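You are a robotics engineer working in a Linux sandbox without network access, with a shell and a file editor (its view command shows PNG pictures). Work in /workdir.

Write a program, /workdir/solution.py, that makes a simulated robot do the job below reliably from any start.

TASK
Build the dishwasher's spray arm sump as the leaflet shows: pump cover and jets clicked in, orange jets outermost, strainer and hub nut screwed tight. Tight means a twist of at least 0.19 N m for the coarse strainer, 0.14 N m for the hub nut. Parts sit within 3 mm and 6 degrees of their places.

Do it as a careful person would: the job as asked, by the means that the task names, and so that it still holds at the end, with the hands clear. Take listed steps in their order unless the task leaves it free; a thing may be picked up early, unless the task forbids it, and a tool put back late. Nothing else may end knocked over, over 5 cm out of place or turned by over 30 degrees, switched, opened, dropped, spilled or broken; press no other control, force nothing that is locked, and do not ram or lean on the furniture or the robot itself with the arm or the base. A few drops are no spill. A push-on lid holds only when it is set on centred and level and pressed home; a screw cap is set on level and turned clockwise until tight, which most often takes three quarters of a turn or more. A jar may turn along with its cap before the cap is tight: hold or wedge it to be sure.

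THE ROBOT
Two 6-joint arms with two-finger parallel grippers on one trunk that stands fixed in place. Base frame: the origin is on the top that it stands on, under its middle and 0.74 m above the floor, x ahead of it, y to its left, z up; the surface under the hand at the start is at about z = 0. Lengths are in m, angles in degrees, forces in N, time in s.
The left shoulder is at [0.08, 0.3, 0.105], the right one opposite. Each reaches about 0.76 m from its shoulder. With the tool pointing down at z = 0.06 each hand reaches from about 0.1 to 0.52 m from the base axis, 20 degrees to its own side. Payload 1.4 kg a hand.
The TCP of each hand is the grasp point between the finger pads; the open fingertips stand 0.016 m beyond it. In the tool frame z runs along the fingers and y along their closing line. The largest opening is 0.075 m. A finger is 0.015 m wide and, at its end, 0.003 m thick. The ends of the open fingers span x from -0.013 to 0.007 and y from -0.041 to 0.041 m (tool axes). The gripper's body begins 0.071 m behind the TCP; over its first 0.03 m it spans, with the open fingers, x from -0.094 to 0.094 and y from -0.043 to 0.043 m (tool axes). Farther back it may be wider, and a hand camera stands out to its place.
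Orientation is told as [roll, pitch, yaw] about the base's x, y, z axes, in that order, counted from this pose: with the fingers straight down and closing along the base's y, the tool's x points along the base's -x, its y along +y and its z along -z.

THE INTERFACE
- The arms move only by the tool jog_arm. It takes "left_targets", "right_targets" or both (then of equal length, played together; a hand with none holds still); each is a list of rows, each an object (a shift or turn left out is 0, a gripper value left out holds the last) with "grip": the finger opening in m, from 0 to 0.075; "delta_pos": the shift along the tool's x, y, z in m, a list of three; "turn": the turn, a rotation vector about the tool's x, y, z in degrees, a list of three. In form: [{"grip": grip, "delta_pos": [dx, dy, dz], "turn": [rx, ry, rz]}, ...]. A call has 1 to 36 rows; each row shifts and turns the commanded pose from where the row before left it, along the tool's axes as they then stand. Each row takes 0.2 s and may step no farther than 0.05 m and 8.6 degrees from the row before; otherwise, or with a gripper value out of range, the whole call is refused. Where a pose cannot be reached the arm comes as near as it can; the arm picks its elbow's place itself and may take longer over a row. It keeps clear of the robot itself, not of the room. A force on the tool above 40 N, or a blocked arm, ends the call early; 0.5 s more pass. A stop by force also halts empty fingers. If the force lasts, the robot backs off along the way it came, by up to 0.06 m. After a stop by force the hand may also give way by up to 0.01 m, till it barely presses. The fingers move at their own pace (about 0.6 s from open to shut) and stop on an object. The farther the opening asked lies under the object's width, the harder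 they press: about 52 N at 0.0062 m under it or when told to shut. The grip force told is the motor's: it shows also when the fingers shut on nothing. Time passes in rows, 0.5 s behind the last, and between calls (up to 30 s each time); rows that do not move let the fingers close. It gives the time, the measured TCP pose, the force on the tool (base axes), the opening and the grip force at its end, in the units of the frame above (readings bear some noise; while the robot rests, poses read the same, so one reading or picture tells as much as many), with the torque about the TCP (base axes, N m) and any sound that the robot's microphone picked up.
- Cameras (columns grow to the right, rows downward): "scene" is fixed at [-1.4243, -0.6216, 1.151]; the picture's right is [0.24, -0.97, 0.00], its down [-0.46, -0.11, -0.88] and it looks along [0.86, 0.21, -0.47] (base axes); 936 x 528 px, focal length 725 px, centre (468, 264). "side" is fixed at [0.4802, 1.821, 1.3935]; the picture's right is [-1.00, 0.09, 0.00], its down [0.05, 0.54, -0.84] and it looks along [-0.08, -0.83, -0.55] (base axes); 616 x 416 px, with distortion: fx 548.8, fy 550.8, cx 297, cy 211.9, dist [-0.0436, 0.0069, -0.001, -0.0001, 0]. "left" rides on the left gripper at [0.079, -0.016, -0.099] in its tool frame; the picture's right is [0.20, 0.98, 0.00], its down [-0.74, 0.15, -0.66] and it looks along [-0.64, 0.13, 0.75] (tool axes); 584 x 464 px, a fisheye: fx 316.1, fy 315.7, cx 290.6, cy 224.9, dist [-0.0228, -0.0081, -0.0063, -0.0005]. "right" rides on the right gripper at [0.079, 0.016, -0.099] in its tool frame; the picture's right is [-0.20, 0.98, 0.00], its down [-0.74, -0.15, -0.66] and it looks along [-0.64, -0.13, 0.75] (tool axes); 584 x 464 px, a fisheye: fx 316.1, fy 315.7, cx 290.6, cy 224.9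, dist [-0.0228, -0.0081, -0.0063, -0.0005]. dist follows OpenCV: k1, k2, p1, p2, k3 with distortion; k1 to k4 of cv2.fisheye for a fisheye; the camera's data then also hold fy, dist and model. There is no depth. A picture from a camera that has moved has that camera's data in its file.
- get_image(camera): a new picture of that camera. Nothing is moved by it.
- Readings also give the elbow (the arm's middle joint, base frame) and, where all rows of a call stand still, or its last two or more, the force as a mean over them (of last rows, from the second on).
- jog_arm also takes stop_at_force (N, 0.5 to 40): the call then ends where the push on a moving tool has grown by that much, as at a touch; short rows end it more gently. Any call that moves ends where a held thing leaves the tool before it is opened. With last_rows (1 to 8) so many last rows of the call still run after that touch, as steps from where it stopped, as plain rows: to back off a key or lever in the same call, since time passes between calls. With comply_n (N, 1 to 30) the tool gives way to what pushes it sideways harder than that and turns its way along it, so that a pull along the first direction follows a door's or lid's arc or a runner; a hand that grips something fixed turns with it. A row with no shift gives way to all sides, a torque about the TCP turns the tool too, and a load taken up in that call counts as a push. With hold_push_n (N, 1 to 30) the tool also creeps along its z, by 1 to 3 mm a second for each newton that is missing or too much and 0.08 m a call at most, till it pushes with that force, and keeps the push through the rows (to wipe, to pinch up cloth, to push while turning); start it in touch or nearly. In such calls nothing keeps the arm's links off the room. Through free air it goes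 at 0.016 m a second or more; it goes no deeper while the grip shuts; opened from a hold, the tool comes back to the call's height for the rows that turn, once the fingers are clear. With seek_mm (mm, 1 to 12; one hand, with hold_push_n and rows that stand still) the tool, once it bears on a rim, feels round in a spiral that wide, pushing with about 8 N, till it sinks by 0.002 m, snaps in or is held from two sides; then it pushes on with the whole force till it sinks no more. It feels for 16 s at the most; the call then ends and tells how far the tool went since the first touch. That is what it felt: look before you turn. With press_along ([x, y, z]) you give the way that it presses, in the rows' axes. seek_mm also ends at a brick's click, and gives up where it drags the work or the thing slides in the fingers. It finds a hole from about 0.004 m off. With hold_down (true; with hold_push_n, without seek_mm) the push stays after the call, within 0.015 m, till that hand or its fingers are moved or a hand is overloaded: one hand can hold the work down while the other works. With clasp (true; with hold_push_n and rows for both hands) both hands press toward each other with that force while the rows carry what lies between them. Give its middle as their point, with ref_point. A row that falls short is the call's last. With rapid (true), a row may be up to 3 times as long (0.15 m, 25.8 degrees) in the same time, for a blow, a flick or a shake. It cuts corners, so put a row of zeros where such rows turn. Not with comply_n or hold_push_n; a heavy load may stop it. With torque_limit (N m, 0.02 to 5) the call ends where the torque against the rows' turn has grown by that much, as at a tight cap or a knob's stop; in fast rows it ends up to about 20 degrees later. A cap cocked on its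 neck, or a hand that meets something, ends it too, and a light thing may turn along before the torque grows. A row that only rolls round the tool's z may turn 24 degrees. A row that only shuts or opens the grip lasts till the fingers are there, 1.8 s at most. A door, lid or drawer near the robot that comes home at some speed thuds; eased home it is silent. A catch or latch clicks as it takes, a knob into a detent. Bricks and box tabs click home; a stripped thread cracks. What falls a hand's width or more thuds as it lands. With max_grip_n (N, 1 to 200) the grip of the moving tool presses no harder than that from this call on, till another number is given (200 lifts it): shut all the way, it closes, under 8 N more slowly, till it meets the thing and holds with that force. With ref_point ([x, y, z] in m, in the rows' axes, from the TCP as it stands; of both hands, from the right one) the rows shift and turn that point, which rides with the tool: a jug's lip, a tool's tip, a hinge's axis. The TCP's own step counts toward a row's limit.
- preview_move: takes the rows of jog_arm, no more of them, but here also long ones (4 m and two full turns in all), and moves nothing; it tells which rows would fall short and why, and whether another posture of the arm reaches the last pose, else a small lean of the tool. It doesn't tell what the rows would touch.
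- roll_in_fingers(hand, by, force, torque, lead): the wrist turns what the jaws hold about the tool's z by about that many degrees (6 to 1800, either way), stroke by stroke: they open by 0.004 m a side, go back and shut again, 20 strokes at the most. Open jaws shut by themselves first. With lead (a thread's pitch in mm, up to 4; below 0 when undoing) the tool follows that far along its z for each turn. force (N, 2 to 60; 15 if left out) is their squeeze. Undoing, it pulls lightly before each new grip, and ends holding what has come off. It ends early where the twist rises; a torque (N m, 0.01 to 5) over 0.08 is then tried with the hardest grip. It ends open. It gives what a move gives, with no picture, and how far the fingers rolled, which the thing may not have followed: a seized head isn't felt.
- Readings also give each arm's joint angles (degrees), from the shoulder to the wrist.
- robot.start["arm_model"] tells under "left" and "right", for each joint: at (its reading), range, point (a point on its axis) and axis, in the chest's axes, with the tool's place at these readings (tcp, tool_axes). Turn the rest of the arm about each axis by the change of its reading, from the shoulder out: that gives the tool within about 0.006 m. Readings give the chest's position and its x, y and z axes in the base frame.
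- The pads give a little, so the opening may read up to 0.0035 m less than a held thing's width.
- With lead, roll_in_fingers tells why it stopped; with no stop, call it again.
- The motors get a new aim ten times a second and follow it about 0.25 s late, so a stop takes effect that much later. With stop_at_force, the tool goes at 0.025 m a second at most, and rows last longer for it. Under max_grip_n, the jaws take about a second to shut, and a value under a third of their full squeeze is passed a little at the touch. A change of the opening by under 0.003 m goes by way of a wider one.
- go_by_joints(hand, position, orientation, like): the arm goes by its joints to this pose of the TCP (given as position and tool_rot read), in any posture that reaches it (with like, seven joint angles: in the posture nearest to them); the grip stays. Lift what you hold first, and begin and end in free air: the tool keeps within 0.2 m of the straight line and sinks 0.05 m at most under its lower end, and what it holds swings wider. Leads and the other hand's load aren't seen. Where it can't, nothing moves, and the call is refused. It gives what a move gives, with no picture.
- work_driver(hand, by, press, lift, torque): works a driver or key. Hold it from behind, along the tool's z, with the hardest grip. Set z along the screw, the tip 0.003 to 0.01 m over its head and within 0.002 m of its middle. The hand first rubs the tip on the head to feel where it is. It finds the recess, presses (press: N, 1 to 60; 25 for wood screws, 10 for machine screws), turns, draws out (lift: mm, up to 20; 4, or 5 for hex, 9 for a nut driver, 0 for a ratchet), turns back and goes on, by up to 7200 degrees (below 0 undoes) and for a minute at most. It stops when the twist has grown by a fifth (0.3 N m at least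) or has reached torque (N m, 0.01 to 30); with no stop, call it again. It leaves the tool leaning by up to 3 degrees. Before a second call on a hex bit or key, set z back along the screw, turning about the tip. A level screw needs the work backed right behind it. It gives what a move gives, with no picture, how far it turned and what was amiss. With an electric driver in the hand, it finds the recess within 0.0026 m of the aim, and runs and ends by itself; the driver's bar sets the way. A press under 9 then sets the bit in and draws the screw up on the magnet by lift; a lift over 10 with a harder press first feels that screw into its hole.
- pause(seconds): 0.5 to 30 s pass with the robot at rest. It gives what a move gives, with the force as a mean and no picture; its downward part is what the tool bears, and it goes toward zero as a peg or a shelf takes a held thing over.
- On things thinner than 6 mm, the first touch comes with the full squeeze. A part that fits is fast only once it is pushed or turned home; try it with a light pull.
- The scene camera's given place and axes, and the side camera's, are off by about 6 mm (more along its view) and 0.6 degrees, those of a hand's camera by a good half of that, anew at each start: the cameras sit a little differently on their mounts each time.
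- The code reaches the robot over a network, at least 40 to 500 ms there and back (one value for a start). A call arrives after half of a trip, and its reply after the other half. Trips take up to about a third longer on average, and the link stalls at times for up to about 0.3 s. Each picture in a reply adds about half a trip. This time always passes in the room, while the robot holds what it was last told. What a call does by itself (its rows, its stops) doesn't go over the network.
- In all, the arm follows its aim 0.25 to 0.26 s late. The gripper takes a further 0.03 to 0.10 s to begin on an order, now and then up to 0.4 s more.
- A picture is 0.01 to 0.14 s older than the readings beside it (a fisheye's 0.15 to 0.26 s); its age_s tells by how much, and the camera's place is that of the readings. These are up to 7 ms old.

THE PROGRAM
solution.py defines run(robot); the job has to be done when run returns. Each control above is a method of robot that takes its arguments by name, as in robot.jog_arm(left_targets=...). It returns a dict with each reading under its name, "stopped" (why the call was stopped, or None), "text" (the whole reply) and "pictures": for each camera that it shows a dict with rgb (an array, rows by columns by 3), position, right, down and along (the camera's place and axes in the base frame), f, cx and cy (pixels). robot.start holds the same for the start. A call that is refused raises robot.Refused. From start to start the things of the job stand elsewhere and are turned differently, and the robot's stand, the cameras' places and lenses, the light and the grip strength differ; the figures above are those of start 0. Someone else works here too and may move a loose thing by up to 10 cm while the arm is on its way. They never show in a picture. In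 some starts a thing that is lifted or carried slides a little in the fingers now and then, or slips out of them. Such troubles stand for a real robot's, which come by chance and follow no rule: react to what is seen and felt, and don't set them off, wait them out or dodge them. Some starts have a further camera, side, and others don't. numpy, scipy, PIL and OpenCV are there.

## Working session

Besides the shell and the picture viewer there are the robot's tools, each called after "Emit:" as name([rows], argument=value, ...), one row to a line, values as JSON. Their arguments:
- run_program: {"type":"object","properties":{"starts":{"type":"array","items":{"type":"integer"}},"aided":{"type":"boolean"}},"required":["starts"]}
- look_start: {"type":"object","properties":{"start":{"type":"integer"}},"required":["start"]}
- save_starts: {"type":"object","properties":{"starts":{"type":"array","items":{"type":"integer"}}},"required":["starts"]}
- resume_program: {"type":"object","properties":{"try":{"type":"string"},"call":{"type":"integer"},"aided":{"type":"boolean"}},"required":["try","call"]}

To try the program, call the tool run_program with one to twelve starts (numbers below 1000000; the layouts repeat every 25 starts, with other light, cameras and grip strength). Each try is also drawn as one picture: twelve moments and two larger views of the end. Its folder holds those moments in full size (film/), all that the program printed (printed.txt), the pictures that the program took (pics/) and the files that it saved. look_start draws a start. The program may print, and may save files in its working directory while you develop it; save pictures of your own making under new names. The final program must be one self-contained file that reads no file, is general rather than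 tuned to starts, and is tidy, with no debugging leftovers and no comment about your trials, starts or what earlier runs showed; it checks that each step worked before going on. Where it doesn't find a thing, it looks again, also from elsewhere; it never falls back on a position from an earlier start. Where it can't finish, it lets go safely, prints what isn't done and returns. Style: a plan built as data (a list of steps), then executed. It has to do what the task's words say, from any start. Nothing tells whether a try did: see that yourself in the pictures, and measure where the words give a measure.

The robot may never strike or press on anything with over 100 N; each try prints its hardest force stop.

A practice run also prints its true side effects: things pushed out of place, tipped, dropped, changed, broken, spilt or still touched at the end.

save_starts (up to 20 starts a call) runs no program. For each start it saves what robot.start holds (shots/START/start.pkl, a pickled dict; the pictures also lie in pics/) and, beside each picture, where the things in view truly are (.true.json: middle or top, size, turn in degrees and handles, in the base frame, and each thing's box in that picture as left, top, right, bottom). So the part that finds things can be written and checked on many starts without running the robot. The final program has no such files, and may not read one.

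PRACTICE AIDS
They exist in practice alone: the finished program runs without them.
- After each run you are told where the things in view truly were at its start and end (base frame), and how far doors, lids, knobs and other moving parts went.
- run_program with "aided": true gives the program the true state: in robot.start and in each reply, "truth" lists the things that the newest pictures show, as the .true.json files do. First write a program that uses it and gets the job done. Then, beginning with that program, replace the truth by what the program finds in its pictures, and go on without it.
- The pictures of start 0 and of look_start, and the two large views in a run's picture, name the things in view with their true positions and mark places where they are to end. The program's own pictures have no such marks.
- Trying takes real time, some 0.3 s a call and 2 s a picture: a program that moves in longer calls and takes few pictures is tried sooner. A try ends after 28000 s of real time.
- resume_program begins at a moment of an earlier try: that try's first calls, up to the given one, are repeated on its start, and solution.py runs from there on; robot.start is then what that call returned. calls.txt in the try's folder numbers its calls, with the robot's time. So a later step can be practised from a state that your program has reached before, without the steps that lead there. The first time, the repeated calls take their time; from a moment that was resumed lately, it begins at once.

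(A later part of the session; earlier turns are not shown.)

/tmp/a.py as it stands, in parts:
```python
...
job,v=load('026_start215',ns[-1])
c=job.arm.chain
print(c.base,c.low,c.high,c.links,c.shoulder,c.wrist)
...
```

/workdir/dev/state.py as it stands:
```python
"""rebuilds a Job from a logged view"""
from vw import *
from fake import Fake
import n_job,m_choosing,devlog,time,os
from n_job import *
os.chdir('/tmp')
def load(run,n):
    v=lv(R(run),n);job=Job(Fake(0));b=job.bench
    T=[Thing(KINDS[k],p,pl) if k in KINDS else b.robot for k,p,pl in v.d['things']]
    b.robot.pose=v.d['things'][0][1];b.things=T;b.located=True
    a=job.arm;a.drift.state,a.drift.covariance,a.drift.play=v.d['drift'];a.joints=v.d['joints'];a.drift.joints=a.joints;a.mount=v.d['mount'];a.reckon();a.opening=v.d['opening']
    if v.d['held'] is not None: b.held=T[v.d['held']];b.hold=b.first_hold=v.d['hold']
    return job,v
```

```bash
cd /workdir; awk '/===== screw hub nut 0/{p=1} p' runs/026_start218/dev.txt | grep  "=====\|TROUBLE\|grasp\|option\|lay\|  miss\|sight hub" | cut -c1-170 | sed 's/way.*//' | head -120 | awk '/miss/{m++; if(m%4==1)print; next}{m=0;print}'; grep "sight coarse\|  turn" runs/026_start218/dev.txt | cut -c1-200 | head -20
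```

```text
===== screw hub nut 0
  lay 127.71 True [130.0 -112.5 17.4] axis [93.3 25.0 -25.9]
grasp hub nut width 32.20 tool z [-38.5 19.4 -90.2] joints [-15.4 0.7 125.9 78.5 4.9 -13.8]
  sight hub nut 0.73 56 by [1.0 0.2 0.4] [0.7 -0.2 -0.1] at [145.7 -296.5 11.2] TRUE [152.0 -297.0 11.0] tilt 180 yaw -94.0 err [-7.2 0.4 -0.2]
  sight hub nut 0.63 48 by [-0.6 -0.2 0.8] [0.4 0.3 -0.0] at [145.1 -296.7 12.0] TRUE [152.0 -297.0 11.0] tilt 180 yaw -94.0 err [-6.3 0.5 0.2]
  miss [-1.9 3.8 -5.3 1.3 0.4 0.2] 
  sight hub nut 0.55 42 by [0.3 0.3 0.1] [0.1 -0.1 -0.0] at [145.4 -296.4 12.1] TRUE [152.0 -297.0 11.0] tilt 180 yaw -94.0 err [-6.9 0.3 1.0]
  miss [-1.7 2.7 -8.5 0.3 -0.3 0.2] 
  miss [-2.0 0.1 -0.6 0.0 -0.5 -1.1] 
  sight hub nut 0.56 43 by [0.0 -0.2 0.2] [0.1 -0.0 0.0] at [145.5 -296.6 12.3] TRUE [152.0 -297.0 11.0] tilt 180 yaw -94.0 err [-6.6 0.6 1.1]
  miss [-5.8 2.2 -9.2 0.2 -0.7 -1.2] 
TROUBLE the fingers do not get round the hub nut 
===== screw hub nut 1
  lay 103.58 True [130.0 -112.5 17.4] axis [93.3 25.0 -25.9]
grasp hub nut width 32.20 tool z [-38.4 20.4 -90.0] joints [-15.7 1.1 125.5 78.7 5.3 -13.4]
  sight hub nut 0.75 57 by [-0.6 0.3 0.3] [0.4 -0.3 -0.0] at [145.8 -296.1 11.8] TRUE [152.0 -297.0 11.0] tilt 180 yaw -94.0 err [-5.7 0.6 0.5]
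  sight hub nut 0.62 47 by [0.2 -0.1 0.2] [0.2 0.1 -0.0] at [146.0 -296.2 12.0] TRUE [152.0 -297.0 11.0] tilt 180 yaw -94.0 err [-6.2 0.9 0.8]
  miss [-0.1 0.4 -2.6 0.2 -0.2 -0.1] 
  sight hub nut 0.56 43 by [-0.1 0.2 0.4] [-0.1 -0.3 -0.0] at [145.9 -296.0 12.4] TRUE [152.0 -297.0 11.0] tilt 180 yaw -94.0 err [-6.0 0.8 1.0]
  miss [-2.6 2.7 -7.5 0.1 -0.4 -0.1] 
  sight hub nut 0.50 38 by [-0.3 -0.4 0.1] [-0.3 -0.1 0.0] at [145.6 -296.4 12.5] TRUE [152.0 -297.0 11.0] tilt 180 yaw -94.0 err [-6.1 1.0 1.4]
  miss [-5.6 2.6 -7.4 0.3 0.2 -0.4] 
  miss [1.1 -0.3 0.4 0.6 -0.8 -1.0] 
TROUBLE the fingers do not get round the hub nut 
===== screw hub nut 2
TROUBLE the hub nut cannot be taken hold of where it lies 
===== screw hub nut 3
  lay 99.68 True [130.0 -112.5 17.4] axis [93.3 25.0 -25.9]
grasp hub nut width 32.20 tool z [-37.9 20.7 -90.2] joints [-16.4 1.0 126.4 77.7 5.2 -12.7]
  sight hub nut 0.63 48 by [2.3 0.1 0.9] [0.4 0.8 -0.1] at [146.5 -297.7 8.9] TRUE [152.0 -297.0 11.0] tilt 180 yaw -94.0 err [-7.7 -0.8 -3.0]
  sight hub nut 0.51 39 by [-0.8 0.6 0.7] [-0.5 0.3 0.0] at [145.8 -297.1 9.6] TRUE [152.0 -297.0 11.0] tilt 180 yaw -94.0 err [-5.5 -0.7 -2.1]
  miss [-0.8 3.1 -2.0 -0.2 0.3 -0.5] 
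  sight hub nut 0.43 32 by [0.4 0.1 0.2] [-0.3 -0.9 0.0] at [146.2 -297.0 9.8] TRUE [152.0 -297.0 11.0] tilt 180 yaw -94.0 err [-6.2 -0.1 -1.4]
  miss [-6.3 2.7 -8.5 0.2 0.5 -0.2] 
  miss [-2.1 0.4 -0.6 0.0 0.1 -0.2] 
  sight hub nut 0.45 35 by [0.1 -0.5 0.6] [0.1 -0.2 0.0] at [146.4 -297.5 10.4] TRUE [152.0 -297.0 11.0] tilt 180 yaw -94.0 err [-5.8 -0.0 -1.2]
  miss [-5.9 2.2 -9.0 0.2 -0.1 -0.2] 
TROUBLE the fingers do not get round the hub nut 
===== screw hub nut 4
  lay 99.68 True [130.0 -112.5 17.4] axis [93.3 25.0 -25.9]
grasp hub nut width 32.20 tool z [-38.3 20.3 -90.1] joints [-15.8 1.0 125.4 78.8 5.2 -13.5]
  sight hub nut 0.79 60 by [-0.4 -1.1 0.4] [0.3 0.1 -0.1] at [146.0 -297.9 12.2] TRUE [152.0 -297.0 11.0] tilt 180 yaw -94.0 err [-5.6 0.2 0.8]
  sight hub nut 0.65 50 by [0.3 0.3 0.2] [0.1 0.0 -0.0] at [146.3 -297.6 12.4] TRUE [152.0 -297.0 11.0] tilt 180 yaw -94.0 err [-6.0 -0.9 1.2]
  miss [-1.8 -1.7 -3.4 0.1 0.2 -0.7] 
  sight hub nut 0.50 38 by [-0.1 0.3 0.5] [-0.1 0.0 -0.0] at [146.2 -297.3 12.9] TRUE [152.0 -297.0 11.0] tilt 180 yaw -94.0 err [-5.7 -0.6 1.4]
  miss [-0.9 0.4 -3.3 -0.0 0.1 -0.4] 
  option 32.20 174 97 57.44 56.88
grasp hub nut width 32.20 tool z [-16.9 18.7 -96.8] joints [70.6 -15.2 125.4 62.7 12.8 63.9]
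  sight hub nut 0.44 24 by [-6.3 2.3 0.1] [-0.1 0.2 -0.2] at [119.4 -108.9 14.7] TRUE [122.0 -113.0 16.0] tilt 90 yaw -78.0 err [3.8 1.8 -1.4]
  sight hub nut 0.44 24 by [-0.1 -0.6 -0.0] [-0.2 0.1 -0.1] at [119.4 -109.5 14.7] TRUE [122.0 -113.0 16.0] tilt 90 yaw -78.0 err [-2.6 4.1 -1.3]
  miss [-3.8 0.9 -4.2 -0.8 0.6 -0.3] 
  sight hub nut 0.45 24 by [-0.4 0.1 0.3] [-0.1 0.1 -0.0] at [119.0 -109.5 14.9] TRUE [122.0 -113.0 16.0] tilt 90 yaw -78.0 err [-2.6 3.5 -1.3]
  miss [-0.0 2.3 -2.6 0.0 0.1 -0.0] 
TROUBLE the jaws have not shut on the hub nut 
===== screw hub nut 5
  lay 165.88 True [130.0 -112.5 17.4] axis [93.3 25.0 -25.9]
grasp hub nut width 32.20 tool z [9.8 -38.5 -91.8] joints [75.7 20.6 99.9 80.3 -10.9 27.3]
  sight hub nut 0.72 55 by [-0.5 -2.1 1.0] [-0.7 0.0 0.1] at [162.6 -115.3 10.7] TRUE [163.0 -113.0 11.0] tilt 180 yaw -68.0 err [0.1 -0.2 -1.3]
  sight hub nut 0.64 48 by [-0.1 2.1 1.4] [-0.6 -0.6 0.0] at [162.5 -113.2 12.1] TRUE [163.0 -113.0 11.0] tilt 180 yaw -68.0 err [-0.4 -2.3 -0.3]
  miss [-0.8 -2.9 -0.4 -1.8 -0.1 -0.1] 
  sight hub nut 0.41 31 by [0.2 -1.1 0.1] [0.2 -0.5 -0.0] at [162.7 -114.2 12.2] TRUE [163.0 -113.0 11.0] tilt 180 yaw -68.0 err [-0.5 -0.2 1.1]
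  miss [2.8 -2.9 -2.2 0.3 -0.4 -0.5] 
  lay 234.30 True [322.5 50.0 33.7] axis [34.2 0.0 94.0]
grasp hub nut width 32.20 tool z [-42.8 -9.1 -89.9] joints [51.1 16.3 105.6 78.8 16.0 -36.3]
  sight hub nut 0.80 60 by [1.1 -0.8 0.1] [0.1 -0.3 0.3] at [122.3 -105.9 14.8] TRUE [122.0 -106.0 16.0] tilt 90 yaw -76.0 err [-0.8 0.9 -1.3]
  sight hub nut 0.72 55 by [-1.0 1.2 0.6] [-0.1 0.7 0.1] at [121.4 -104.7 15.4] TRUE [122.0 -106.0 16.0] tilt 90 yaw -76.0 err [0.3 0.1 -1.2]
  miss [-4.1 1.2 -6.0 -0.2 0.9 -0.2] 
  sight hub nut 0.66 51 by [-0.1 -0.5 0.6] [0.0 -0.1 0.0] at [121.2 -105.1 16.0] TRUE [122.0 -106.0 16.0] tilt 90 yaw -76.0 err [-0.6 1.3 -0.6]
  miss [-1.8 -0.3 -1.7 -0.1 -0.4 -0.7] 
  option 32.20 168 98 56.98 56.88
grasp hub nut width 32.20 tool z [40.3 0.0 -91.5] joints [57.1 29.9 71.0 65.6 -19.8 -54.8]
  sight hub nut 0.91 50 by [-0.6 -0.1 -1.2] [0.0 -0.0 -0.0] at [317.1 49.8 30.7] TRUE [312.0 53.0 30.0] tilt 0 yaw -35.0 err [5.7 -3.1 2.0]
  sight hub nut 0.73 39 by [-1.4 -1.1 -1.2] [-0.0 0.0 0.0] at [315.7 48.7 29.5] TRUE [312.0 53.0 30.0] tilt 0 yaw -35.0 err [5.1 -3.2 0.7]
  miss [-0.7 2.3 3.4 0.9 -0.2 -0.0] 
  sight hub nut 0.79 37 by [0.8 0.2 -0.4] [0.0 0.0 -0.0] at [316.4 48.9 29.1] TRUE [312.0 53.0 30.0] tilt 0 yaw -35.0 err [3.7 -4.3 -0.5]
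  miss [1.4 -1.0 -11.8 -1.1 0.6 0.2] 
  miss [-2.1 0.2 -2.2 -0.1 0.4 -1.2] 
  miss [0.1 -1.1 -0.6 -0.7 -0.0 -0.4] 
  miss [0.5 -0.1 -5.1 -1.2 -0.1 -0.2] 
  miss [0.7 -0.4 -1.2 0.3 -0.4 0.7] 
  sight hub nut 0.91 50 by [0.9 -0.3 -1.7] [-0.0 0.0 -0.0] at [462.8 -169.5 155.1] TRUE [463.0 -161.0 156.0] tilt 0 yaw -52.0 err [-1.1 -8.2 0.8]
grasp hub nut width 32.20 tool z [17.8 61.8 -76.6] joints [8.0 19.9 61.5 79.8 35.9 59.8]
  sight hub nut 0.84 46 by [0.3 0.1 0.5] [0.0 -0.0 -0.0] at [462.2 -169.1 155.6] TRUE [463.0 -161.0 156.0] tilt 0 yaw -52.0 err [-1.1 -8.2 -0.9]
  sight coarse strainer 0.72 108 by [1.3 -0.1 -1.0] [0.0 -0.1 -0.1] at [467.1 -469.8 48.5] TRUE [478.0 -460.0 49.0] tilt 0 yaw -90.0 err [-12.1 -9.7 0.5]
  sight coarse strainer 0.72 91 by [0.4 -0.2 -0.4] [0.1 0.0 0.0] at [467.5 -470.0 48.1] TRUE [478.0 -460.0 49.0] tilt 0 yaw -90.0 err [-10.9 -9.8 -0.5]
  sight coarse strainer 0.73 92 by [-0.2 0.0 0.1] [0.0 0.1 0.2] at [467.3 -470.0 48.1] TRUE [478.0 -460.0 49.0] tilt 0 yaw -90.0 err [-10.5 -10.0 -0.9]
  sight coarse strainer 0.85 84 by [0.1 0.6 -1.0] [-0.1 -0.1 1.2] at [421.1 -93.2 82.0] TRUE [419.0 -86.0 82.0] tilt 0 yaw -116.0 err [2.1 -7.8 1.0]
  sight coarse strainer 0.71 79 by [0.6 -0.3 0.8] [0.1 -0.1 0.3] at [421.7 -94.1 82.8] TRUE [419.0 -86.0 82.0] tilt 0 yaw -116.0 err [2.1 -7.8 0.0]
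  sight coarse strainer 0.71 75 by [0.1 0.1 -0.2] [0.0 -0.0 -0.3] at [421.8 -93.9 82.6] TRUE [419.0 -86.0 82.0] tilt 0 yaw -116.0 err [2.7 -8.1 0.8]
  sight coarse strainer 0.80 88 by [0.8 0.2 -1.3] [-0.1 -0.0 1.3] at [421.8 -93.5 80.7] TRUE [419.0 -86.0 81.0] tilt 0 yaw 140.0 err [2.1 -7.8 1.0]
  sight coarse strainer 0.86 81 by [-2.3 -0.4 -0.1] [-0.0 -0.1 -0.9] at [418.8 -94.1 80.6] TRUE [419.0 -86.0 81.0] tilt 0 yaw 140.0 err [2.1 -7.8 -0.3]
  sight coarse strainer 0.80 75 by [-0.6 -0.4 0.3] [-0.0 -0.1 -0.2] at [418.2 -94.6 80.8] TRUE [419.0 -86.0 81.0] tilt 0 yaw 140.0 err [-0.2 -8.1 -0.4]
  sight coarse strainer 0.87 83 by [1.4 -0.0 -1.3] [-0.0 0.0 0.7] at [422.5 -93.8 79.5] TRUE [421.0 -87.0 80.0] tilt 0 yaw 51.0 err [0.1 -6.8 0.9]
  sight coarse strainer 0.74 81 by [-2.6 -0.5 0.5] [-0.0 -0.1 1.1] at [418.5 -94.3 80.0] TRUE [421.0 -87.0 80.0] tilt 0 yaw 51.0 err [0.1 -6.8 -0.5]
  sight coarse strainer 0.74 77 by [2.5 0.1 -0.3] [-0.1 -0.0 -0.2] at [421.0 -94.2 79.7] TRUE [421.0 -87.0 80.0] tilt 0 yaw 51.0 err [-2.5 -7.3 0.0]
  sight coarse strainer 0.84 70 by [1.4 0.7 0.6] [-0.1 -0.0 1.8] at [422.5 -93.1 78.8] TRUE [421.0 -86.0 79.0] tilt 0 yaw -28.0 err [0.1 -7.8 -0.8]
  turn 0.89 234 39.72 TRUE [463.0 -161.0 124.0] tilt 0 yaw 41.0 err [-0.8 -7.7 -0.9]
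  turn 0.90 235 39.77 TRUE [463.0 -161.0 124.0] tilt 0 yaw 41.0 err [-0.8 -7.7 -0.9]
  turn 0.89 232 39.63 TRUE [463.0 -161.0 124.0] tilt 0 yaw 41.0 err [-0.8 -7.7 -0.9]
  turn 0.88 231 39.84 TRUE [463.0 -161.0 124.0] tilt 0 yaw 41.0 err [-0.8 -7.7 -0.9]
  turn 0.88 244 39.87 TRUE [463.0 -161.0 124.0] tilt 0 yaw 41.0 err [-0.8 -7.7 -0.9]
  turn 0.78 217 8.04 TRUE [462.0 -160.0 125.0] tilt 1 yaw 10.0 err [-0.1 -9.2 -1.4]
  turn 0.94 193 88.89 TRUE [463.0 -159.0 124.0] tilt 0 yaw 91.0 err [-1.1 -10.2 -0.4]
```

```bash
cd /workdir; sed -n 250,296p runs/026_start215/dev.txt | grep "^    c" | cut -c1-420 | head -12; echo; grep -h "would meet" runs/026_start218/dev.txt | cut -c1-420 | head -5; sed -i 's/ns\[-1\])/70+2)/' /tmp/a.py; sed -i 's/^c=job.arm.chain/c=job.arm.chain; np.set_printoptions(precision=3)/' /tmp/a.py; dev/py /tmp/a.py | tail -n +2
```

```text
    c75 r t132 [198.7 -314.8 45.4] w20.8 g0 F [3.6 0.4 1.3] T[-0.04 0.08 -0.03] lag [-0.5 -0.9 1.4 -1.3 0.6 0.8]  
    c77 r t134 [199.1 -315.0 45.2] w20.8 g0 F [3.7 -0.3 0.0] T[-0.05 0.13 -0.06] lag [-0.5 -1.6 2.6 -2.5 1.4 1.1]  
    c78 r t135 [199.0 -315.0 45.1] w20.8 g0 F [4.0 -0.7 0.7] T[-0.07 0.12 -0.04] lag [-0.4 -1.6 2.5 -2.5 1.3 1.1]  
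    c79 r t136 [198.9 -315.0 45.1] w20.8 g0 F [3.9 -0.8 1.6] T[-0.03 0.07 -0.05] lag [-0.4 -1.6 2.5 -2.5 1.3 1.1]  
    c80 r t138 [198.8 -314.9 45.1] w20.8 g0 F [4.1 0.2 -0.1] T[-0.04 0.11 -0.02] lag [-0.4 -1.5 2.4 -2.4 1.3 1.1]  
    c81 r t139 [198.7 -314.9 45.0] w20.8 g0 F [3.5 -0.3 0.5] T[-0.06 0.09 -0.04] lag [-0.4 -1.5 2.4 -2.4 1.3 1.1]  
    c82 r t141 [198.6 -314.9 45.0] w20.8 g0 F [4.2 -0.8 1.3] T[-0.07 0.08 -0.07] lag [-0.4 -1.5 2.4 -2.4 1.3 1.1]  
    c83 r t142 [198.6 -314.9 44.9] w20.8 g0 F [3.9 -0.1 0.4] T[-0.01 0.13 -0.03] lag [-0.4 -1.5 2.4 -2.4 1.3 1.2]  
    c84 r t144 [198.5 -314.9 44.9] w20.8 g0 F [3.1 1.3 0.0] T[-0.05 0.08 -0.03] lag [-0.4 -1.4 2.4 -2.4 1.3 1.1]  
    c85 r t145 [199.9 -316.2 50.9] w20.8 g0 F [0.8 1.1 -2.8] T[0.01 -0.05 -0.03] lag [-0.4 -0.6 -1.1 1.2 -0.6 0.9]  
    c87 r t147 [199.8 -314.8 46.6] w20.8 g0 F [2.0 -0.6 0.2] T[-0.05 0.06 -0.10] lag [-0.3 -0.6 2.2 -2.0 0.9 1.0]  
    c88 r t149 [199.7 -314.8 46.4] w20.8 g0 F [2.9 -0.4 1.0] T[-0.08 0.06 -0.05] lag [-0.4 -0.6 2.7 -2.6 1.1 1.1]  

[ 0.06 -0.3   0.  ] [-148.006  -88.001    8.     -74.241  -88.002 -117.992] [172.994 117.999 161.242 101.759  87.998 118.008] [0.264 0.252 0.074] [0.02  0.105] [-0.044 -0.    -0.166]
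robot [  8.  11. 199.] [-0.01 -0.    1.  ]
tub [ 431. -167.   72.] [0. 0. 1.]
board [ 431. -167.   16.] [0. 0. 1.]
back [ 431. -167.  135.] [0. 0. 1.]
check valve [ 391. -168.   44.] [0. 0. 1.]
steel screen [387. 193.  41.] [ 0.01 -0.03  1.  ]
spray arm [ 272. -170.   25.] [ 0.01 -0.01  1.  ]
cup [ 234. -608.   47.] [0.01 0.01 1.  ]
bottle [ 319. -617.   63.] [0.01 0.01 1.  ]
fine filter [ 473. -370.   50.] [-0.03  0.02  1.  ]
pump cover [ 171. -372.   15.] [0.02 0.02 1.  ]
coarse strainer [ 436. -575.   32.] [0.   0.02 1.  ]
impeller [ 201. -312.   21.] [-0.66  0.04  0.75]
hub nut [ 433. -497.   31.] [-0.02  0.02  1.  ]
thrust washer [ 249. -497.   30.] [ 0.01 -0.    1.  ]
blue jet [ 311. -453.   34.] [-0. -0.  1.]
blue jet [ 253. -450.   34.] [-0.01 -0.05  1.  ]
blue jet [ 257. -355.   35.] [ 0.01 -0.    1.  ]
blue jet [ 315. -357.   34.] [ 0.   -0.02  1.  ]
orange jet [ 313. -405.   34.] [-0.   -0.03  1.  ]
orange jet [ 255. -403.   35.] [ 0.   -0.02  1.  ]
pinch 0.014 0.0271 n 744 clear 26
  yaw 165 slack 2.2 2.2 tips 9 body 9 j [-14.  -2. 117.  79.   8.   3.] as read [-15.  -2. 118.  77.   8.   6.] self 4 z [-0.2   0.19 -0.96]
  yaw 180 slack 2.1 2.1 tips 9 body 6 j [ -3.  -2. 117.  79.  -2.   0.] as read [ -3.  -4. 118.  76.  -1.   3.] self 4 z [-0.23 -0.02 -0.97]
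  yaw 150 slack 1.3 1.3 tips 9 body 4 j [-26.   1. 118.  79.  17.   6.] as read [-26.   1. 118.  78.  17.   9.] self 3 z [-0.14  0.39 -0.91]
  yaw 195 slack 0.8 0.8 tips 9 body 0 j [  9.  -2. 118.  79. -11.  -3.] as read [  9.  -3. 119.  76. -10.  -0.] self 2 z [-0.22 -0.23 -0.95]
  yaw 165 slack -1.0 -1.0 tips 13 body 0 j [-15.  -7. 120.  76.   8.   3.] as read [-16.  -8. 121.  75.   9.   6.] self -2 z [-0.12  0.18 -0.98]
  yaw 150 slack -1.6 -1.6 tips 13 body 2 j [-26.  -5. 121.  77.  17.   5.] as read [-27.  -5. 121.  75.  18.   8.] self -3 z [-0.06  0.36 -0.93]
  yaw 135 slack -3.1 -3.1 tips 13 body 0 j [-37.  -1. 122.  77.  26.   7.] as read [-38.  -0. 121.  76.  26.  10.] self -6 z [ 0.04  0.52 -0.85]
  yaw 45 slack -42.9 -42.9 tips 13 body 0 j [ 32.   6. 120. 100. -23. 161.] as read [ 33.   4. 123.  97. -23. 162.] self 22 z [-0.36 -0.69 -0.63]
pinch 0.014 0.021 n 744 clear 28
  yaw 165 slack 2.2 2.2 tips 13 body 9 j [-14.  -2. 117.  79.   8.   3.] as read [-15.  -2. 118.  77.   8.   6.] self 4 z [-0.2   0.19 -0.96]
  yaw 180 slack 2.1 2.1 tips 9 body 6 j [ -3.  -2. 117.  79.  -2.   0.] as read [ -3.  -4. 118.  76.  -1.   3.] self 4 z [-0.23 -0.02 -0.97]
  yaw 150 slack 1.3 1.3 tips 9 body 6 j [-26.   1. 118.  79.  17.   6.] as read [-26.   1. 118.  78.  17.   9.] self 3 z [-0.14  0.39 -0.91]
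  yaw 195 slack 0.8 0.8 tips 9 body 0 j [  9.  -2. 118.  79. -11.  -3.] as read [  9.  -3. 119.  76. -10.  -0.] self 2 z [-0.22 -0.23 -0.95]
  yaw 165 slack -1.0 -1.0 tips 13 body 0 j [-15.  -7. 120.  76.   8.   3.] as read [-16.  -8. 121.  75.   9.   6.] self -2 z [-0.12  0.18 -0.98]
  yaw 150 slack -1.6 -1.6 tips 13 body 2 j [-26.  -5. 121.  77.  17.   5.] as read [-27.  -5. 121.  75.  18.   8.] self -3 z [-0.06  0.36 -0.93]
  yaw 135 slack -3.1 -3.1 tips 13 body 0 j [-37.  -1. 122.  77.  26.   7.] as read [-38.  -0. 121.  76.  26.  10.] self -6 z [ 0.04  0.52 -0.85]
  yaw 45 slack -42.9 -42.9 tips 13 body 0 j [ 32.   6. 120. 100. -23. 161.] as read [ 33.   4. 123.  97. -23. 162.] self 22 z [-0.36 -0.69 -0.63]
pinch 0.0345 0.050675 n 1728 clear 2
  yaw 0 slack -61.8 -61.9 tips 0 body 4 j [  -3.  -15.  126.   87.   -2. -180.] as read [  -4.  -16.  127.   85.   -2. -176.] self 23 z [-0.32 -0.01 -0.95]
  yaw 0 slack -62.0 -62.0 tips 0 body 6 j [  -3.   -9.  123.   90.   -2. -180.] as read [  -4.  -10.  124.   88.   -2. -177.] self 33 z [-0.4  -0.01 -0.92]
  yaw 345 slack -53.2 -53.2 tips -1 body -1 j [ -10.   64.   80.  135.    2. -171.] as read [ -10.   63.   82.  132.    1. -172.] self 61 z [-0.97  0.2   0.16]
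  yaw 345 slack -52.9 -52.9 tips -1 body -1 j [  -9.   68.   79.  137.    2. -171.] as read [  -9.   67.   80.  134.    1. -172.] self 57 z [-0.95  0.19  0.24]
  yaw 345 slack -52.7 -52.7 tips -1 body -1 j [  -9.   72.   77.  140.    1. -171.] as read [  -9.   71.   79.  137.    1. -171.] self 53 z [-0.93  0.17  0.32]
  yaw 345 slack -52.4 -52.4 tips -1 body -1 j [  -9.   75.   76.  143.    1. -170.] as read [  -9.   74.   78.  139.    0. -171.] self 49 z [-0.9   0.15  0.4 ]
  yaw 345 slack -52.2 -52.2 tips -1 body -1 j [  -8.   79.   75.  145.    0. -170.] as read [  -8.   78.   76.  142.   -0. -171.] self 45 z [-0.87  0.13  0.48]
  yaw 345 slack -51.9 -51.9 tips -1 body -1 j [  -8.   82.   74.  147.   -0. -170.] as read [  -8.   81.   76.  144.   -0. -171.] self 41 z [-0.83  0.11  0.55]
pinch 0.0345 0.0415 n 1728 clear 3
  yaw 0 slack -61.9 -61.9 tips 0 body 6 j [ -3.  -4. 120.  92.  -2. 180.] as read [  -4.   -5.  121.   90.   -2. -177.] self 42 z [-0.48 -0.01 -0.88]
  yaw 0 slack -61.8 -61.9 tips 0 body 2 j [  -3.  -15.  126.   87.   -2. -180.] as read [  -4.  -16.  127.   85.   -2. -176.] self 23 z [-0.32 -0.01 -0.95]
  yaw 0 slack -62.0 -62.0 tips 0 body 6 j [  -3.   -9.  123.   90.   -2. -180.] as read [  -4.  -10.  124.   88.   -2. -177.] self 33 z [-0.4  -0.01 -0.92]
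  yaw 345 slack -53.2 -53.2 tips -1 body -1 j [ -10.   64.   80.  135.    2. -171.] as read [ -10.   63.   82.  132.    1. -172.] self 61 z [-0.97  0.2   0.16]
  yaw 345 slack -52.9 -52.9 tips -1 body -1 j [  -9.   68.   79.  137.    2. -171.] as read [  -9.   67.   80.  134.    1. -172.] self 57 z [-0.95  0.19  0.24]
  yaw 345 slack -52.7 -52.7 tips -1 body -1 j [  -9.   72.   77.  140.    1. -171.] as read [  -9.   71.   79.  137.    1. -171.] self 53 z [-0.93  0.17  0.32]
  yaw 345 slack -52.4 -52.4 tips -1 body -1 j [  -9.   75.   76.  143.    1. -170.] as read [  -9.   74.   78.  139.    0. -171.] self 49 z [-0.9   0.15  0.4 ]
  yaw 345 slack -52.2 -52.2 tips -1 body -1 j [  -8.   79.   75.  145.    0. -170.] as read [  -8.   78.   76.  142.   -0. -171.] self 45 z [-0.87  0.13  0.48]
```

```bash
cd /workdir; cat dev/selfc2.py | head -60; cat src/j_finding.py | sed -n 1,90p
```

```text
from fit import *
from f_arm import *
data,model,chest=pickle.load(open('/workdir/runs/020_start168/pv.pkl','rb'))
ch=Chain(model,chest);J,L=pickle.load(open('/tmp/jl.pkl','rb'))
k=np.abs(J[:,0])<45;J,L=J[k],L[k]
P,pts,ax=ch.posture(J);print(ch.shoulder,ch.links,ch.wrist,len(L),L.sum())
def dist(C):
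    c=carry(P,np.array(C)*MM)[...,None,:];st=pts[:,None,:2];li=np.diff(pts[:,None,:3],axis=-2)
    al=np.clip(((c-st)*li).sum(-1)/(li**2).sum(-1),0,1)
    return np.linalg.norm(c-st-al[...,None]*li,axis=-1)
C=[(87,17,-109),(-10,35,-75),(-10,-35,-75),(-65,35,-75),(-65,-35,-75),(-44,0,-140),(0,30,-10),(0,-30,-10)]
D=dist(C)*1000
print(np.percentile(D[L==0],0.2,axis=0).round().tolist())
for g in ([88,72],[85,70],[80,68],[90,75]):
  for extra in ([0]*8,[-8,0,0,0,0,15,-5,-5]):
    m=(D-np.array(g)-np.array(extra)[:,None]).min((1,2))
    print(g,extra,[(t,round(100*(m[L==1]>t).mean(),1),round(100*(m[L==0]<t).mean(),1)) for t in (0,5,10,15)].__repr__().replace('np.float64',''))
w=np.hypot(*(pts[:,4,:2]-ch.base[:2]).T);print('old: bad admitted',((w>0.138)&(L==1)).sum()/L.sum())
for j in ([-46.1,2.5,130.6,77.9,14.8,-25.2],[-40.5,-3.2,136.3,77.5,12.1,-30.3]):
    J=np.array([j]);P,pts,ax=ch.posture(J);print((dist(C)*1000).round()[0].tolist())
J,L=pickle.load(open('/tmp/jl.pkl','rb'));k=np.abs(J[:,0])<45;J,L=J[k],L[k]
c=ch.clearance(J)*1000
for t in (5,10,15,20): print(t,'bad admitted',(c[L==1]>t).mean().round(3),'good lost',(c[L==0]<t).mean().round(3))
from i_kinds import *  # DEV
from devlog import say  # DEV


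# ---------------------------------------------------------------- finding things

CELL = 0.0025
GRID = np.stack(np.meshgrid(np.arange(0.05, 0.68, CELL), np.arange(-0.8, 0.45, CELL), 0), -1)[:, :, 0]


def stains(views, paint, points, known):
    """For each point, the share of the views that see the paint there; near ones count more."""
    stained, seen = 0, 0.5
    for view in views:
        sight, clear = view.eye - points, view.beside(known)
        weight = np.abs(sight[..., 2]) / (sight ** 2).sum(-1) ** 2
        masks = sample(np.dstack([clear, clear & view.stain(paint)]).astype(np.float32), view.project(points))
        stained, seen = stained + weight * masks[..., 1], seen + weight * masks[..., 0]
    return (stained / seen).astype(np.float32)


def patch_filter(sizes, yaw):
    """Weighs a round or oblong patch against the band around it."""
    band = 6 + min(sizes) / 3
    reach = int((np.linalg.norm(sizes) + band) * MM / CELL) + 1
    cells = np.stack(np.meshgrid(*[np.arange(-reach, reach + 1)] * 2), -1) * CELL / MM @ about(2, yaw)[:2, :2]
    outside = (np.abs(cells) - sizes).max(-1) if len(sizes) == 2 else np.hypot(*cells.T) - sizes[0]
    inside, around = outside <= 0, (outside > 2) & (outside <= band)
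    return inside / inside.sum() - 1.5 * around / around.sum()


def spots(views, kind, floor, known=()):
    """Places and yaws at which the views show a patch like that of this kind, the likeliest first.
    The floor tells the height of each cell, and is below zero where nothing is sought."""
    paint, sizes, height = kind.patch
    shares = stains(views, paint, GRID + Z * (floor[..., None] + height * MM), known)
    yaws = range(0, 180, 6) if len(sizes) == 2 else [0]
    fits = np.array([cv2.filter2D(shares, -1, patch_filter(sizes, yaw), borderType=cv2.BORDER_CONSTANT)
                     for yaw in yaws])
    best = fits.max(0) * (floor >= 0)
    while best.max() > 0.1:
        cell = np.unravel_index(best.argmax(), best.shape)
        say('   spot', kind.name, float(best.max()), GRID[cell] * 1000, yaws[fits[:, cell[0], cell[1]].argmax()])  # DEV
        yield GRID[cell] + Z * floor[cell], yaws[fits[:, cell[0], cell[1]].argmax()]
        best[np.linalg.norm(GRID - GRID[cell], axis=-1) < (min(sizes) + 8) * MM] = 0


def best_views(views, kind, pose, others, count=3):
    def worth(view):
        return len(view.visible(kind.shape, pose, others).point) / np.linalg.norm(view.eye - pose[:3, 3]) ** 2
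    return sorted(views, key=worth)[-count:]


def merit(match):
    return match.count * (1 - 0.4 / max(match.support, 0.01))


def identify(views, kind, spot, yaw, others, perched):
    """The best match among the ways in which a thing of this kind can lie, or be perched, on the spot."""
    views = best_views(views, kind, kind.resting(spot, about(2, yaw)), others)
    step = 45 if len(kind.patch[1]) == 1 else 180
    matches = []
    for tilt in range(20, 180, 28) if perched else kind.tilts:
        turns = [about(2, toward) @ about(1, tilt) @ about(2, yaw + own)
                 for toward in (range(0, 360, 30) if tilt % 180 else [0])
                 for own in range(0, kind.period or 1, step)]
        for pose in kind.resting(spot + Z * 0.003, np.array(turns)):
            if perched:
                ways = freedom(carry(pose, kind.middle), (0.01, 0.01, 0.018), 10)
                pose = search(views[-1], kind.shape, pose, ways, others, keep=1).pose
            ways = freedom(carry(pose, kind.middle), 0.005, (8, 8, 12 if step < 90 or tilt else 3))
            matches.append(refine(views, kind.shape, pose, ways, others, (8, 6, 4, 3, 2, 1.5)))
        say('     tilt', tilt, [(round(merit(m)), round(m.support, 2), round(angle_between(m.pose[:3, 2], Z))) for m in sorted(matches[-len(turns):], key=merit)[::-1][:3]].__repr__().replace('np.float64', ''))  # DEV
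    best = max(matches, key=merit).pose
    ways = freedom(carry(best, kind.middle), 0.002, 4)
    matches += [refine(views, kind.shape, best @ frame(rotation=about(2, own)), ways, others, (6, 4, 3, 2, 1.5))
                for own in range(0, kind.period if step < 90 else 0, 10)]
    return max(matches, key=merit)


def find(views, kind, floor, known, others, perched=False):
    """Where a thing of this kind lies beside the known pieces, or None."""
    matches = []
    for spot, yaw in islice(spots(views, kind, floor, known), 3 if perched else 8):
        match = identify(views, kind, spot, yaw, others, perched)
        if merit(match) > np.interp(match.support, (0.5, 0.63), (55, 18)):
            matches.append(match)
            if match.support > 0.65:
                break
    say('  find', kind.name, [x for m in matches for x in (m.support * 100, m.count, *carry(m.pose, kind.middle) * 1000, angle_between(m.pose[:3, 2], Z))])  # DEV
```

```bash
cd /workdir; cat dev/fake.py | head -40; cat dev/ld.py; cat runs/025_start218/pics/234_right.json | head -c 700; echo; grep -n "===== \|  look" runs/026_start218/dev.txt | awk '/insert fine filter/{p=1} /thrust/{p=0} p' | cut -c1-90 | head -40
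```

```text
"""kinematic stand-in, only to catch crashes before a real run"""
from fit import *
from e_chain import *
class Fake:
    class Refused(Exception): pass
    def __init__(s,n):
        s.start=pickle.load(open(f'/workdir/shots/{n}/start.pkl','rb'));s.T={h:tool_reading(s.start,h) for h in('left','right')}
        s.M={h:inverse(s.T[h])@camera_pose(s.start['pictures'][h]) for h in s.T};s.w=dict(left=.075,right=.075);s.t=0
    def reply(s):
        r=dict(stopped=None,text='',time=s.t)
        for h,T in s.T.items():
            r.update({h+'_position':T[:3,3],h+'_tool_rot':Rotation.from_matrix(T[:3,:3]@FINGERS_DOWN).as_euler('xyz',degrees=True),h+'_gripper_width':s.w[h],h+'_grip_force':0,h+'_contact_force':[0,0,0],h+'_wrist_torque':[0,0,0]})
        return r
    def jog_arm(s,**k):
        for h in s.T:
            rows=k.get(h+'_targets',[]);assert len(rows)<=36
            for r in rows:
                d,t=r.get('delta_pos',[0,0,0]),r.get('turn',[0,0,0]);assert np.linalg.norm(d)<=.05 and np.linalg.norm(t)<=8.6,r
                s.T[h]=s.T[h]@frame(d,spin(t));s.w[h]=r.get('grip',s.w[h]);s.t+=.2
        s.t+=.5;return s.reply()
    def get_image(s,camera):
        p=dict(s.start['pictures'][camera]);C=s.T[camera]@s.M[camera];p.update(position=C[:3,3],right=C[:3,0],down=C[:3,1],along=C[:3,2]);return dict(pictures={camera:p})
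import sys;sys.path.insert(0,'/workdir/dev')
import pickle,glob,numpy as np,cv2
from mont import mont
np.set_printoptions(precision=1,suppress=True,linewidth=170)
def run(n): return sorted(glob.glob('/workdir/runs/%03d_*'%n))[0]
def shots(n):
    st,log=pickle.load(open(run(n)+'/log.pkl','rb'))
    return st,[dict(h=l[1],tag=l[2],pic=l[3]['pictures'][l[1]],truth=l[3].get('truth'),cmd=l[4],r=l[5]) for l in log if l[0]=='shot']
bgr=lambda s:np.ascontiguousarray(s['pic']['rgb'][...,::-1])
{"position": [0.3318, -0.1544, 0.3689], "right": [0.9658, -0.0957, 0.241], "down": [-0.1598, -0.9517, 0.2621], "along": [0.2043, -0.2916, -0.9345], "f": 316.1, "cx": 290.6, "cy": 224.9, "fy": 315.7, "dist": [-0.0228, -0.0081, -0.0063, -0.0005], "model": "fisheye", "age_s": 0.25}
459:===== insert fine filter 0
463:  look 191 0.67 218 moved [-0.3 -2.4 -0.1] [-0.1 0.1 -0.6] resid [0.1 0.0 0.1] 
466:  look 193 0.60 164 moved [-0.0 0.1 0.9] [-0.1 -0.0 0.0] resid [0.1 -0.0 0.1] 
470:  look 195 0.58 152 moved [-0.1 -0.2 0.1] [-0.0 0.1 -0.0] resid [0.1 -0.0 0.0] 
478:  look 199 0.54 63 moved [-0.3 0.1 -0.9] [0.1 0.1 0.0] resid [0.1 0.0 -0.2] TRUE [481.
482:  look 201 0.66 225 moved [0.5 -0.8 -1.1] [-0.3 0.0 -0.1] resid [-0.1 0.0 -0.1] TRUE [
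492:  look 205 0.64 206 moved [0.2 0.1 -1.0] [-0.2 0.0 0.0] resid [0.1 0.1 -0.0] TRUE [420
516:  look 216 0.61 185 moved [0.6 -0.5 -0.7] [-0.2 -0.0 -0.2] resid [0.1 0.1 -0.1] TRUE [
521:  look 218 0.63 207 moved [-1.1 -0.3 -0.3] [-0.1 0.1 0.1] resid [-0.3 -0.0 -0.1] TRUE 
530:  look 221 0.63 202 moved [0.0 0.1 0.1] [-0.0 -0.1 0.0] resid [-0.1 0.0 -0.0] TRUE [41
554:  look 232 0.55 170 moved [-2.7 -0.5 -0.1] [-0.4 0.2 -0.0] resid [-0.3 0.1 -0.1] TRUE 
560:  look 236 0.58 190 moved [2.8 -0.8 -1.9] [-0.1 0.1 -0.2] resid [0.2 0.0 -0.2] 
563:===== screw coarse strainer 0
569:  look 238 0.68 64 moved [-1.2 -1.2 0.5] [-0.0 0.0 -0.3] resid [-0.0 -0.1 0.1] 
572:  look 240 0.77 52 moved [-0.8 0.3 0.0] [0.1 0.1 0.0] resid [0.0 -0.1 -0.0] 
578:  look 243 0.72 43 moved [-0.1 -0.1 -0.1] [-0.0 0.0 0.0] resid [0.1 -0.0 -0.0] 
592:  look 250 0.76 41 moved [-0.5 0.4 -0.6] [0.0 0.2 0.1] resid [-0.0 0.1 0.0] TRUE [476.
596:  look 252 0.58 198 moved [-0.2 -0.5 -0.4] [-0.3 -0.0 0.1] resid [-0.2 0.0 0.0] TRUE [
606:  look 256 0.58 194 moved [0.1 -0.2 -1.2] [-0.3 0.0 0.0] resid [-0.1 0.1 -0.0] TRUE [4
625:  look 264 0.54 174 moved [-0.4 -0.4 -0.2] [0.0 0.1 0.1] resid [-0.0 -0.1 -0.0] TRUE [
636:  look 270 0.72 428 moved [0.6 0.7 -1.3] [-0.1 0.3 -0.2] resid [0.2 0.1 0.1] 
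640:  look 272 0.54 197 moved [0.0 -3.4 -0.4] [0.0 0.3 -0.2] resid [-0.1 -0.3 -0.1] 
646:  look 275 0.57 185 moved [0.4 -0.4 0.1] [0.1 -0.1 0.0] resid [-0.1 -0.1 -0.1] 
660:  look 283 0.70 559 moved [-0.1 1.3 -1.7] [-0.0 0.2 -0.1] resid [0.0 0.1 -0.0] 
664:  look 285 0.53 182 moved [-4.0 -2.6 -0.1] [-0.7 0.3 0.4] resid [-0.4 -0.2 0.2] 
670:  look 288 0.52 153 moved [-1.0 -1.0 -0.3] [-0.2 0.1 -0.1] resid [-0.2 -0.0 0.0] 
694:  look 301 0.69 570 moved [-0.8 1.0 -1.5] [0.0 0.2 0.1] resid [-0.0 -0.0 -0.1] 
698:  look 303 0.55 195 moved [-4.5 -1.7 -0.1] [-0.7 0.3 0.4] resid [-0.4 -0.1 0.1] 
704:  look 306 0.57 177 moved [2.2 -0.4 -0.7] [-0.0 -0.2 -0.2] resid [0.2 0.1 -0.2] 
723:  look 317 0.68 428 moved [0.4 0.8 -1.5] [-0.1 0.1 -0.0] resid [0.1 0.0 -0.1] 
```

```bash
cd /workdir; cat src/c_gripper.py | sed -n 1,63p; sed -n 130,224p src/d_matching.py
```

```text
from b_shapes import *  # DEV


# ---------------------------------------------------------------- the gripper, in the tool frame

OPEN, TIP = 0.075, 0.016
FINGER_BACK = [(5.35, 2.8, 16), (5.9, 7.3, -11.4), (6.1, 24.8, -53.5)]
FINGER_FRONT = [(5.35, 0, 16), (5.4, 3.25, -58)]
FINGER_FAR = [(-5.35, 0, 16), (-17.5, 0.1, 3), (-51.9, 2.3, -36)]
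FINGER_PIECES = [
    [(5.4, 0, 16), (5.4, 2.8, 16), (-5.4, 0, 16), (-5.4, 2.8, 16), (5.9, 7.3, -11.4),
     (5.4, 1, -11.4), (-17.5, 0, 3), (-30, 1, -11.4), (-30, 7, -11.4)],
    [(5.9, 7.3, -11.4), (5.4, 1, -11.4), (-30, 1, -11.4), (-30, 7, -11.4), (6.1, 25, -53),
     (6, 25.5, -76), (5.4, 3, -76), (-74, 3.5, -60), (-74, 25, -62)],
]
PALM = [(x, y, z) for x in (-90, 9) for y in (-48, 48) for z in (-68, -104)]


def finger_points(points, side, opening):
    return (np.array(points, float) + Y * opening / MM / 2) * [1, side, 1]


def finger_shape(opening):
    shape = Shape()
    for side in (-1, 1):
        back, front, far = (finger_points(points, side, opening)
                            for points in (FINGER_BACK, FINGER_FRONT, FINGER_FAR))
        pad, slope = (0, -side, -0.06), (-1, 0, 0.7)
        for start, end, face, other, step in (
                (back[0], back[1], X, (0, side, 0.15), 2), (back[1], back[2], X, (0, side, 0.46), 2),
                (front[0], front[1], X, pad, 2), (front[0], back[0], X, Z, 1),
                (front[0], far[0], pad, Z, 1.5), (far[0], far[1], pad, slope, 2),
                (far[1], far[2], pad, slope, 3)):
            shape.line(start, end, face, other, BLACK, None, step)
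    return shape


def filled(corners, step):
    """Points, about a step apart, along all lines between the corners of a convex piece."""
    points = np.vstack([np.linspace(a, b, int(np.linalg.norm(b - a) / step) + 2)
                        for a, b in combinations(np.array(corners, float), 2)])
    return points[np.unique(np.rint(points / step), axis=0, return_index=True)[1]]


@lru_cache(None)
def gripper_pieces(opening_mm):
    """Points on the convex pieces of the gripper that its camera sees."""
    pieces = [(finger_points(piece, side, opening_mm * MM), step)
              for side in (-1, 1) for piece, step in zip(FINGER_PIECES, (4, 8))] + [(PALM, 20)]
    return [np.vstack([corners, filled(corners, step)]) * MM for corners, step in pieces]


@lru_cache(None)
def hand_points(side, opening_mm):
    """Points all over a hand, with the fingers' heels and racks, the wrist, the camera and its bar."""
    heel = [(x, y, -50) for x in (-96, -85, -74, -63) for y in (2, 10, 18, 26)]
    heels = np.vstack([finger_points(heel, sense, opening_mm * MM) for sense in (-1, 1)])
    racks = [(x, y, -60) for x in (-92, -81, -70) for y in range(-36, 37, 9)]
    camera = np.array([87, 17 if side == "right" else -17, -109])
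    box = camera + 17 * unit(list(product((-1, 0, 1), repeat=3)))
    bar = np.linspace((-44, 0, -102), camera + 7 * Z, 14)
    wrist = [heading(angle) * 32 + (-44, 0, z) for angle in range(0, 360, 45) for z in (-125, -160, -195)]
    return np.vstack([*gripper_pieces(opening_mm), np.vstack([heels, racks, box, bar, wrist]) * MM])

Match = namedtuple("Match", "pose support count spread")


def freedom(pivot, shift, turn, axes=np.eye(3)):
    """The ways in which a pose may be off, as twists of one standard deviation each."""
    shifts = np.broadcast_to(shift, 3)[:, None] * axes.T
    turns = np.radians(np.broadcast_to(turn, 3))[:, None] * axes.T
    return np.block([[shifts, np.zeros((3, 3))], [np.cross(pivot, turns), turns]])


def screw(twist):
    """The motion that a twist (shift at the origin, turn in radians) makes."""
    angle = np.linalg.norm(twist[3:]) + 1e-9
    cross = np.cross(np.eye(3), twist[3:] / angle)
    bend = (np.eye(3) + (1 - np.cos(angle)) / angle * cross
            + (1 - np.sin(angle) / angle) * cross @ cross)
    return frame(bend @ twist[:3], spin(np.degrees(twist[3:])))


def twist_of(motion):
    turn = np.radians(spin_of(motion))
    return np.append(motion[:3, 3] - np.cross(turn, motion[:3, 3]) / 2, turn)


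def pixel_motion(view, points, ways):
    """How the pixels of these points move with each of the twists."""
    motion = ways[:, None, :3] + np.cross(ways[:, None, 3:], points)
    return (view.project(points + 0.01 * motion) - view.project(points)) / 0.01


def refine(views, shape, pose, ways, others=(), reaches=(6, 4, 3, 2, 1.5, 1.5), start=None):
    """Draws a shape onto the edges that the views show, within the given ways."""
    amounts = np.zeros(len(ways)) if start is None else start.copy()
    found = total = 0
    for reach in reaches:
        now = screw(amounts @ ways) @ pose
        slopes, offsets, clarities = [np.zeros((0, len(ways)))], [[]], [[]]
        for view in views:
            edges = view.visible(shape, now, others)
            if len(edges.point):
                pixels, normals = view.trace(edges, now)
                offset, clarity = view.find(pixels, normals, edges.paint, reach)
                motion = pixel_motion(view, carry(now, edges.point), ways)
                slopes.append((motion * normals).sum(2).T)
                offsets.append(offset)
                clarities.append(clarity)
        slope, offset, clarity = map(np.concatenate, (slopes, offsets, clarities))
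        step, left = np.zeros(len(ways)), offset
        for _ in range(4):
            weight = clarity / (1 + (left / (0.45 * reach)) ** 2) ** 2 / (0.6 * reach) ** 2
            stiffness = slope.T @ (slope * weight[:, None]) + np.eye(len(ways))
            step = np.linalg.solve(stiffness, slope.T @ (weight * offset) - amounts)
            left = offset - slope @ step
        amounts += step
        found, total = (np.minimum(2 * clarity, 1) * np.exp(-left ** 2 / 2)).sum(), len(left)
    spread = np.linalg.cholesky(np.linalg.inv(stiffness)).T @ ways
    return Match(screw(amounts @ ways) @ pose, found / max(total, 1), found, spread)


def search(view, shape, pose, ways, others=(), keep=4):
    """Like refine, but for a first guess that may be many pixels off."""
    edges = view.visible(shape, pose, others)
    if len(edges.point) < 10:
        return Match(pose, 0, 0, ways)
    edges = Edges(*(column[::len(column) // 300 + 1] for column in edges))
    pixels, normals = view.trace(edges, pose)
    motion = pixel_motion(view, carry(pose, edges.point), ways)
    across = (motion * normals).sum(2)
    sizes, axes = np.linalg.eigh(across @ across.T / len(pixels))
    random = np.random.default_rng(0)
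    amounts = np.zeros((1, len(ways)))
    for scatter, blur, count, survivors in ((99, 4, 1500, 30), (4, 2.5, 1200, 30), (2, 1.5, 900, 30)):
        widths = np.minimum(1.2, scatter / np.sqrt(np.maximum(sizes, 1e-9)))
        noise = random.normal(size=(count, len(ways))) * widths @ axes.T
        amounts = np.vstack([amounts, amounts[np.arange(count) % len(amounts)] + noise])
        moved = pixels + np.tensordot(amounts, motion, 1)
        tone = cv2.GaussianBlur(view.tone, (0, 0), blur)
        change = sample(tone, moved - blur * normals) - sample(tone, moved + blur * normals)
        drop = contrast(change, edges.paint) * view.shows(moved)
        score = (drop / (np.abs(drop) + 0.15)).sum(1) - 0.5 * (amounts ** 2).sum(1)
        amounts = distinct(amounts[np.argsort(-score)[:300]], across, blur / 2, survivors)
    matches = [refine([view], shape, pose, ways, others, (4, 3, 2, 1.5, 1.5), start)
               for start in distinct(amounts, across, 3, keep)]
    return max(matches, key=lambda match: match.count)


def distinct(amounts, across, apart, count):
    """The first few guesses that differ from each other by more than so many pixels."""
    looks, chosen = amounts @ across, []
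    while len(amounts) and len(chosen) < count:
        chosen.append(amounts[0])
        far = np.sqrt(((looks - looks[0]) ** 2).mean(1)) > apart
        amounts, looks = amounts[far], looks[far]
    return np.array(chosen)
```

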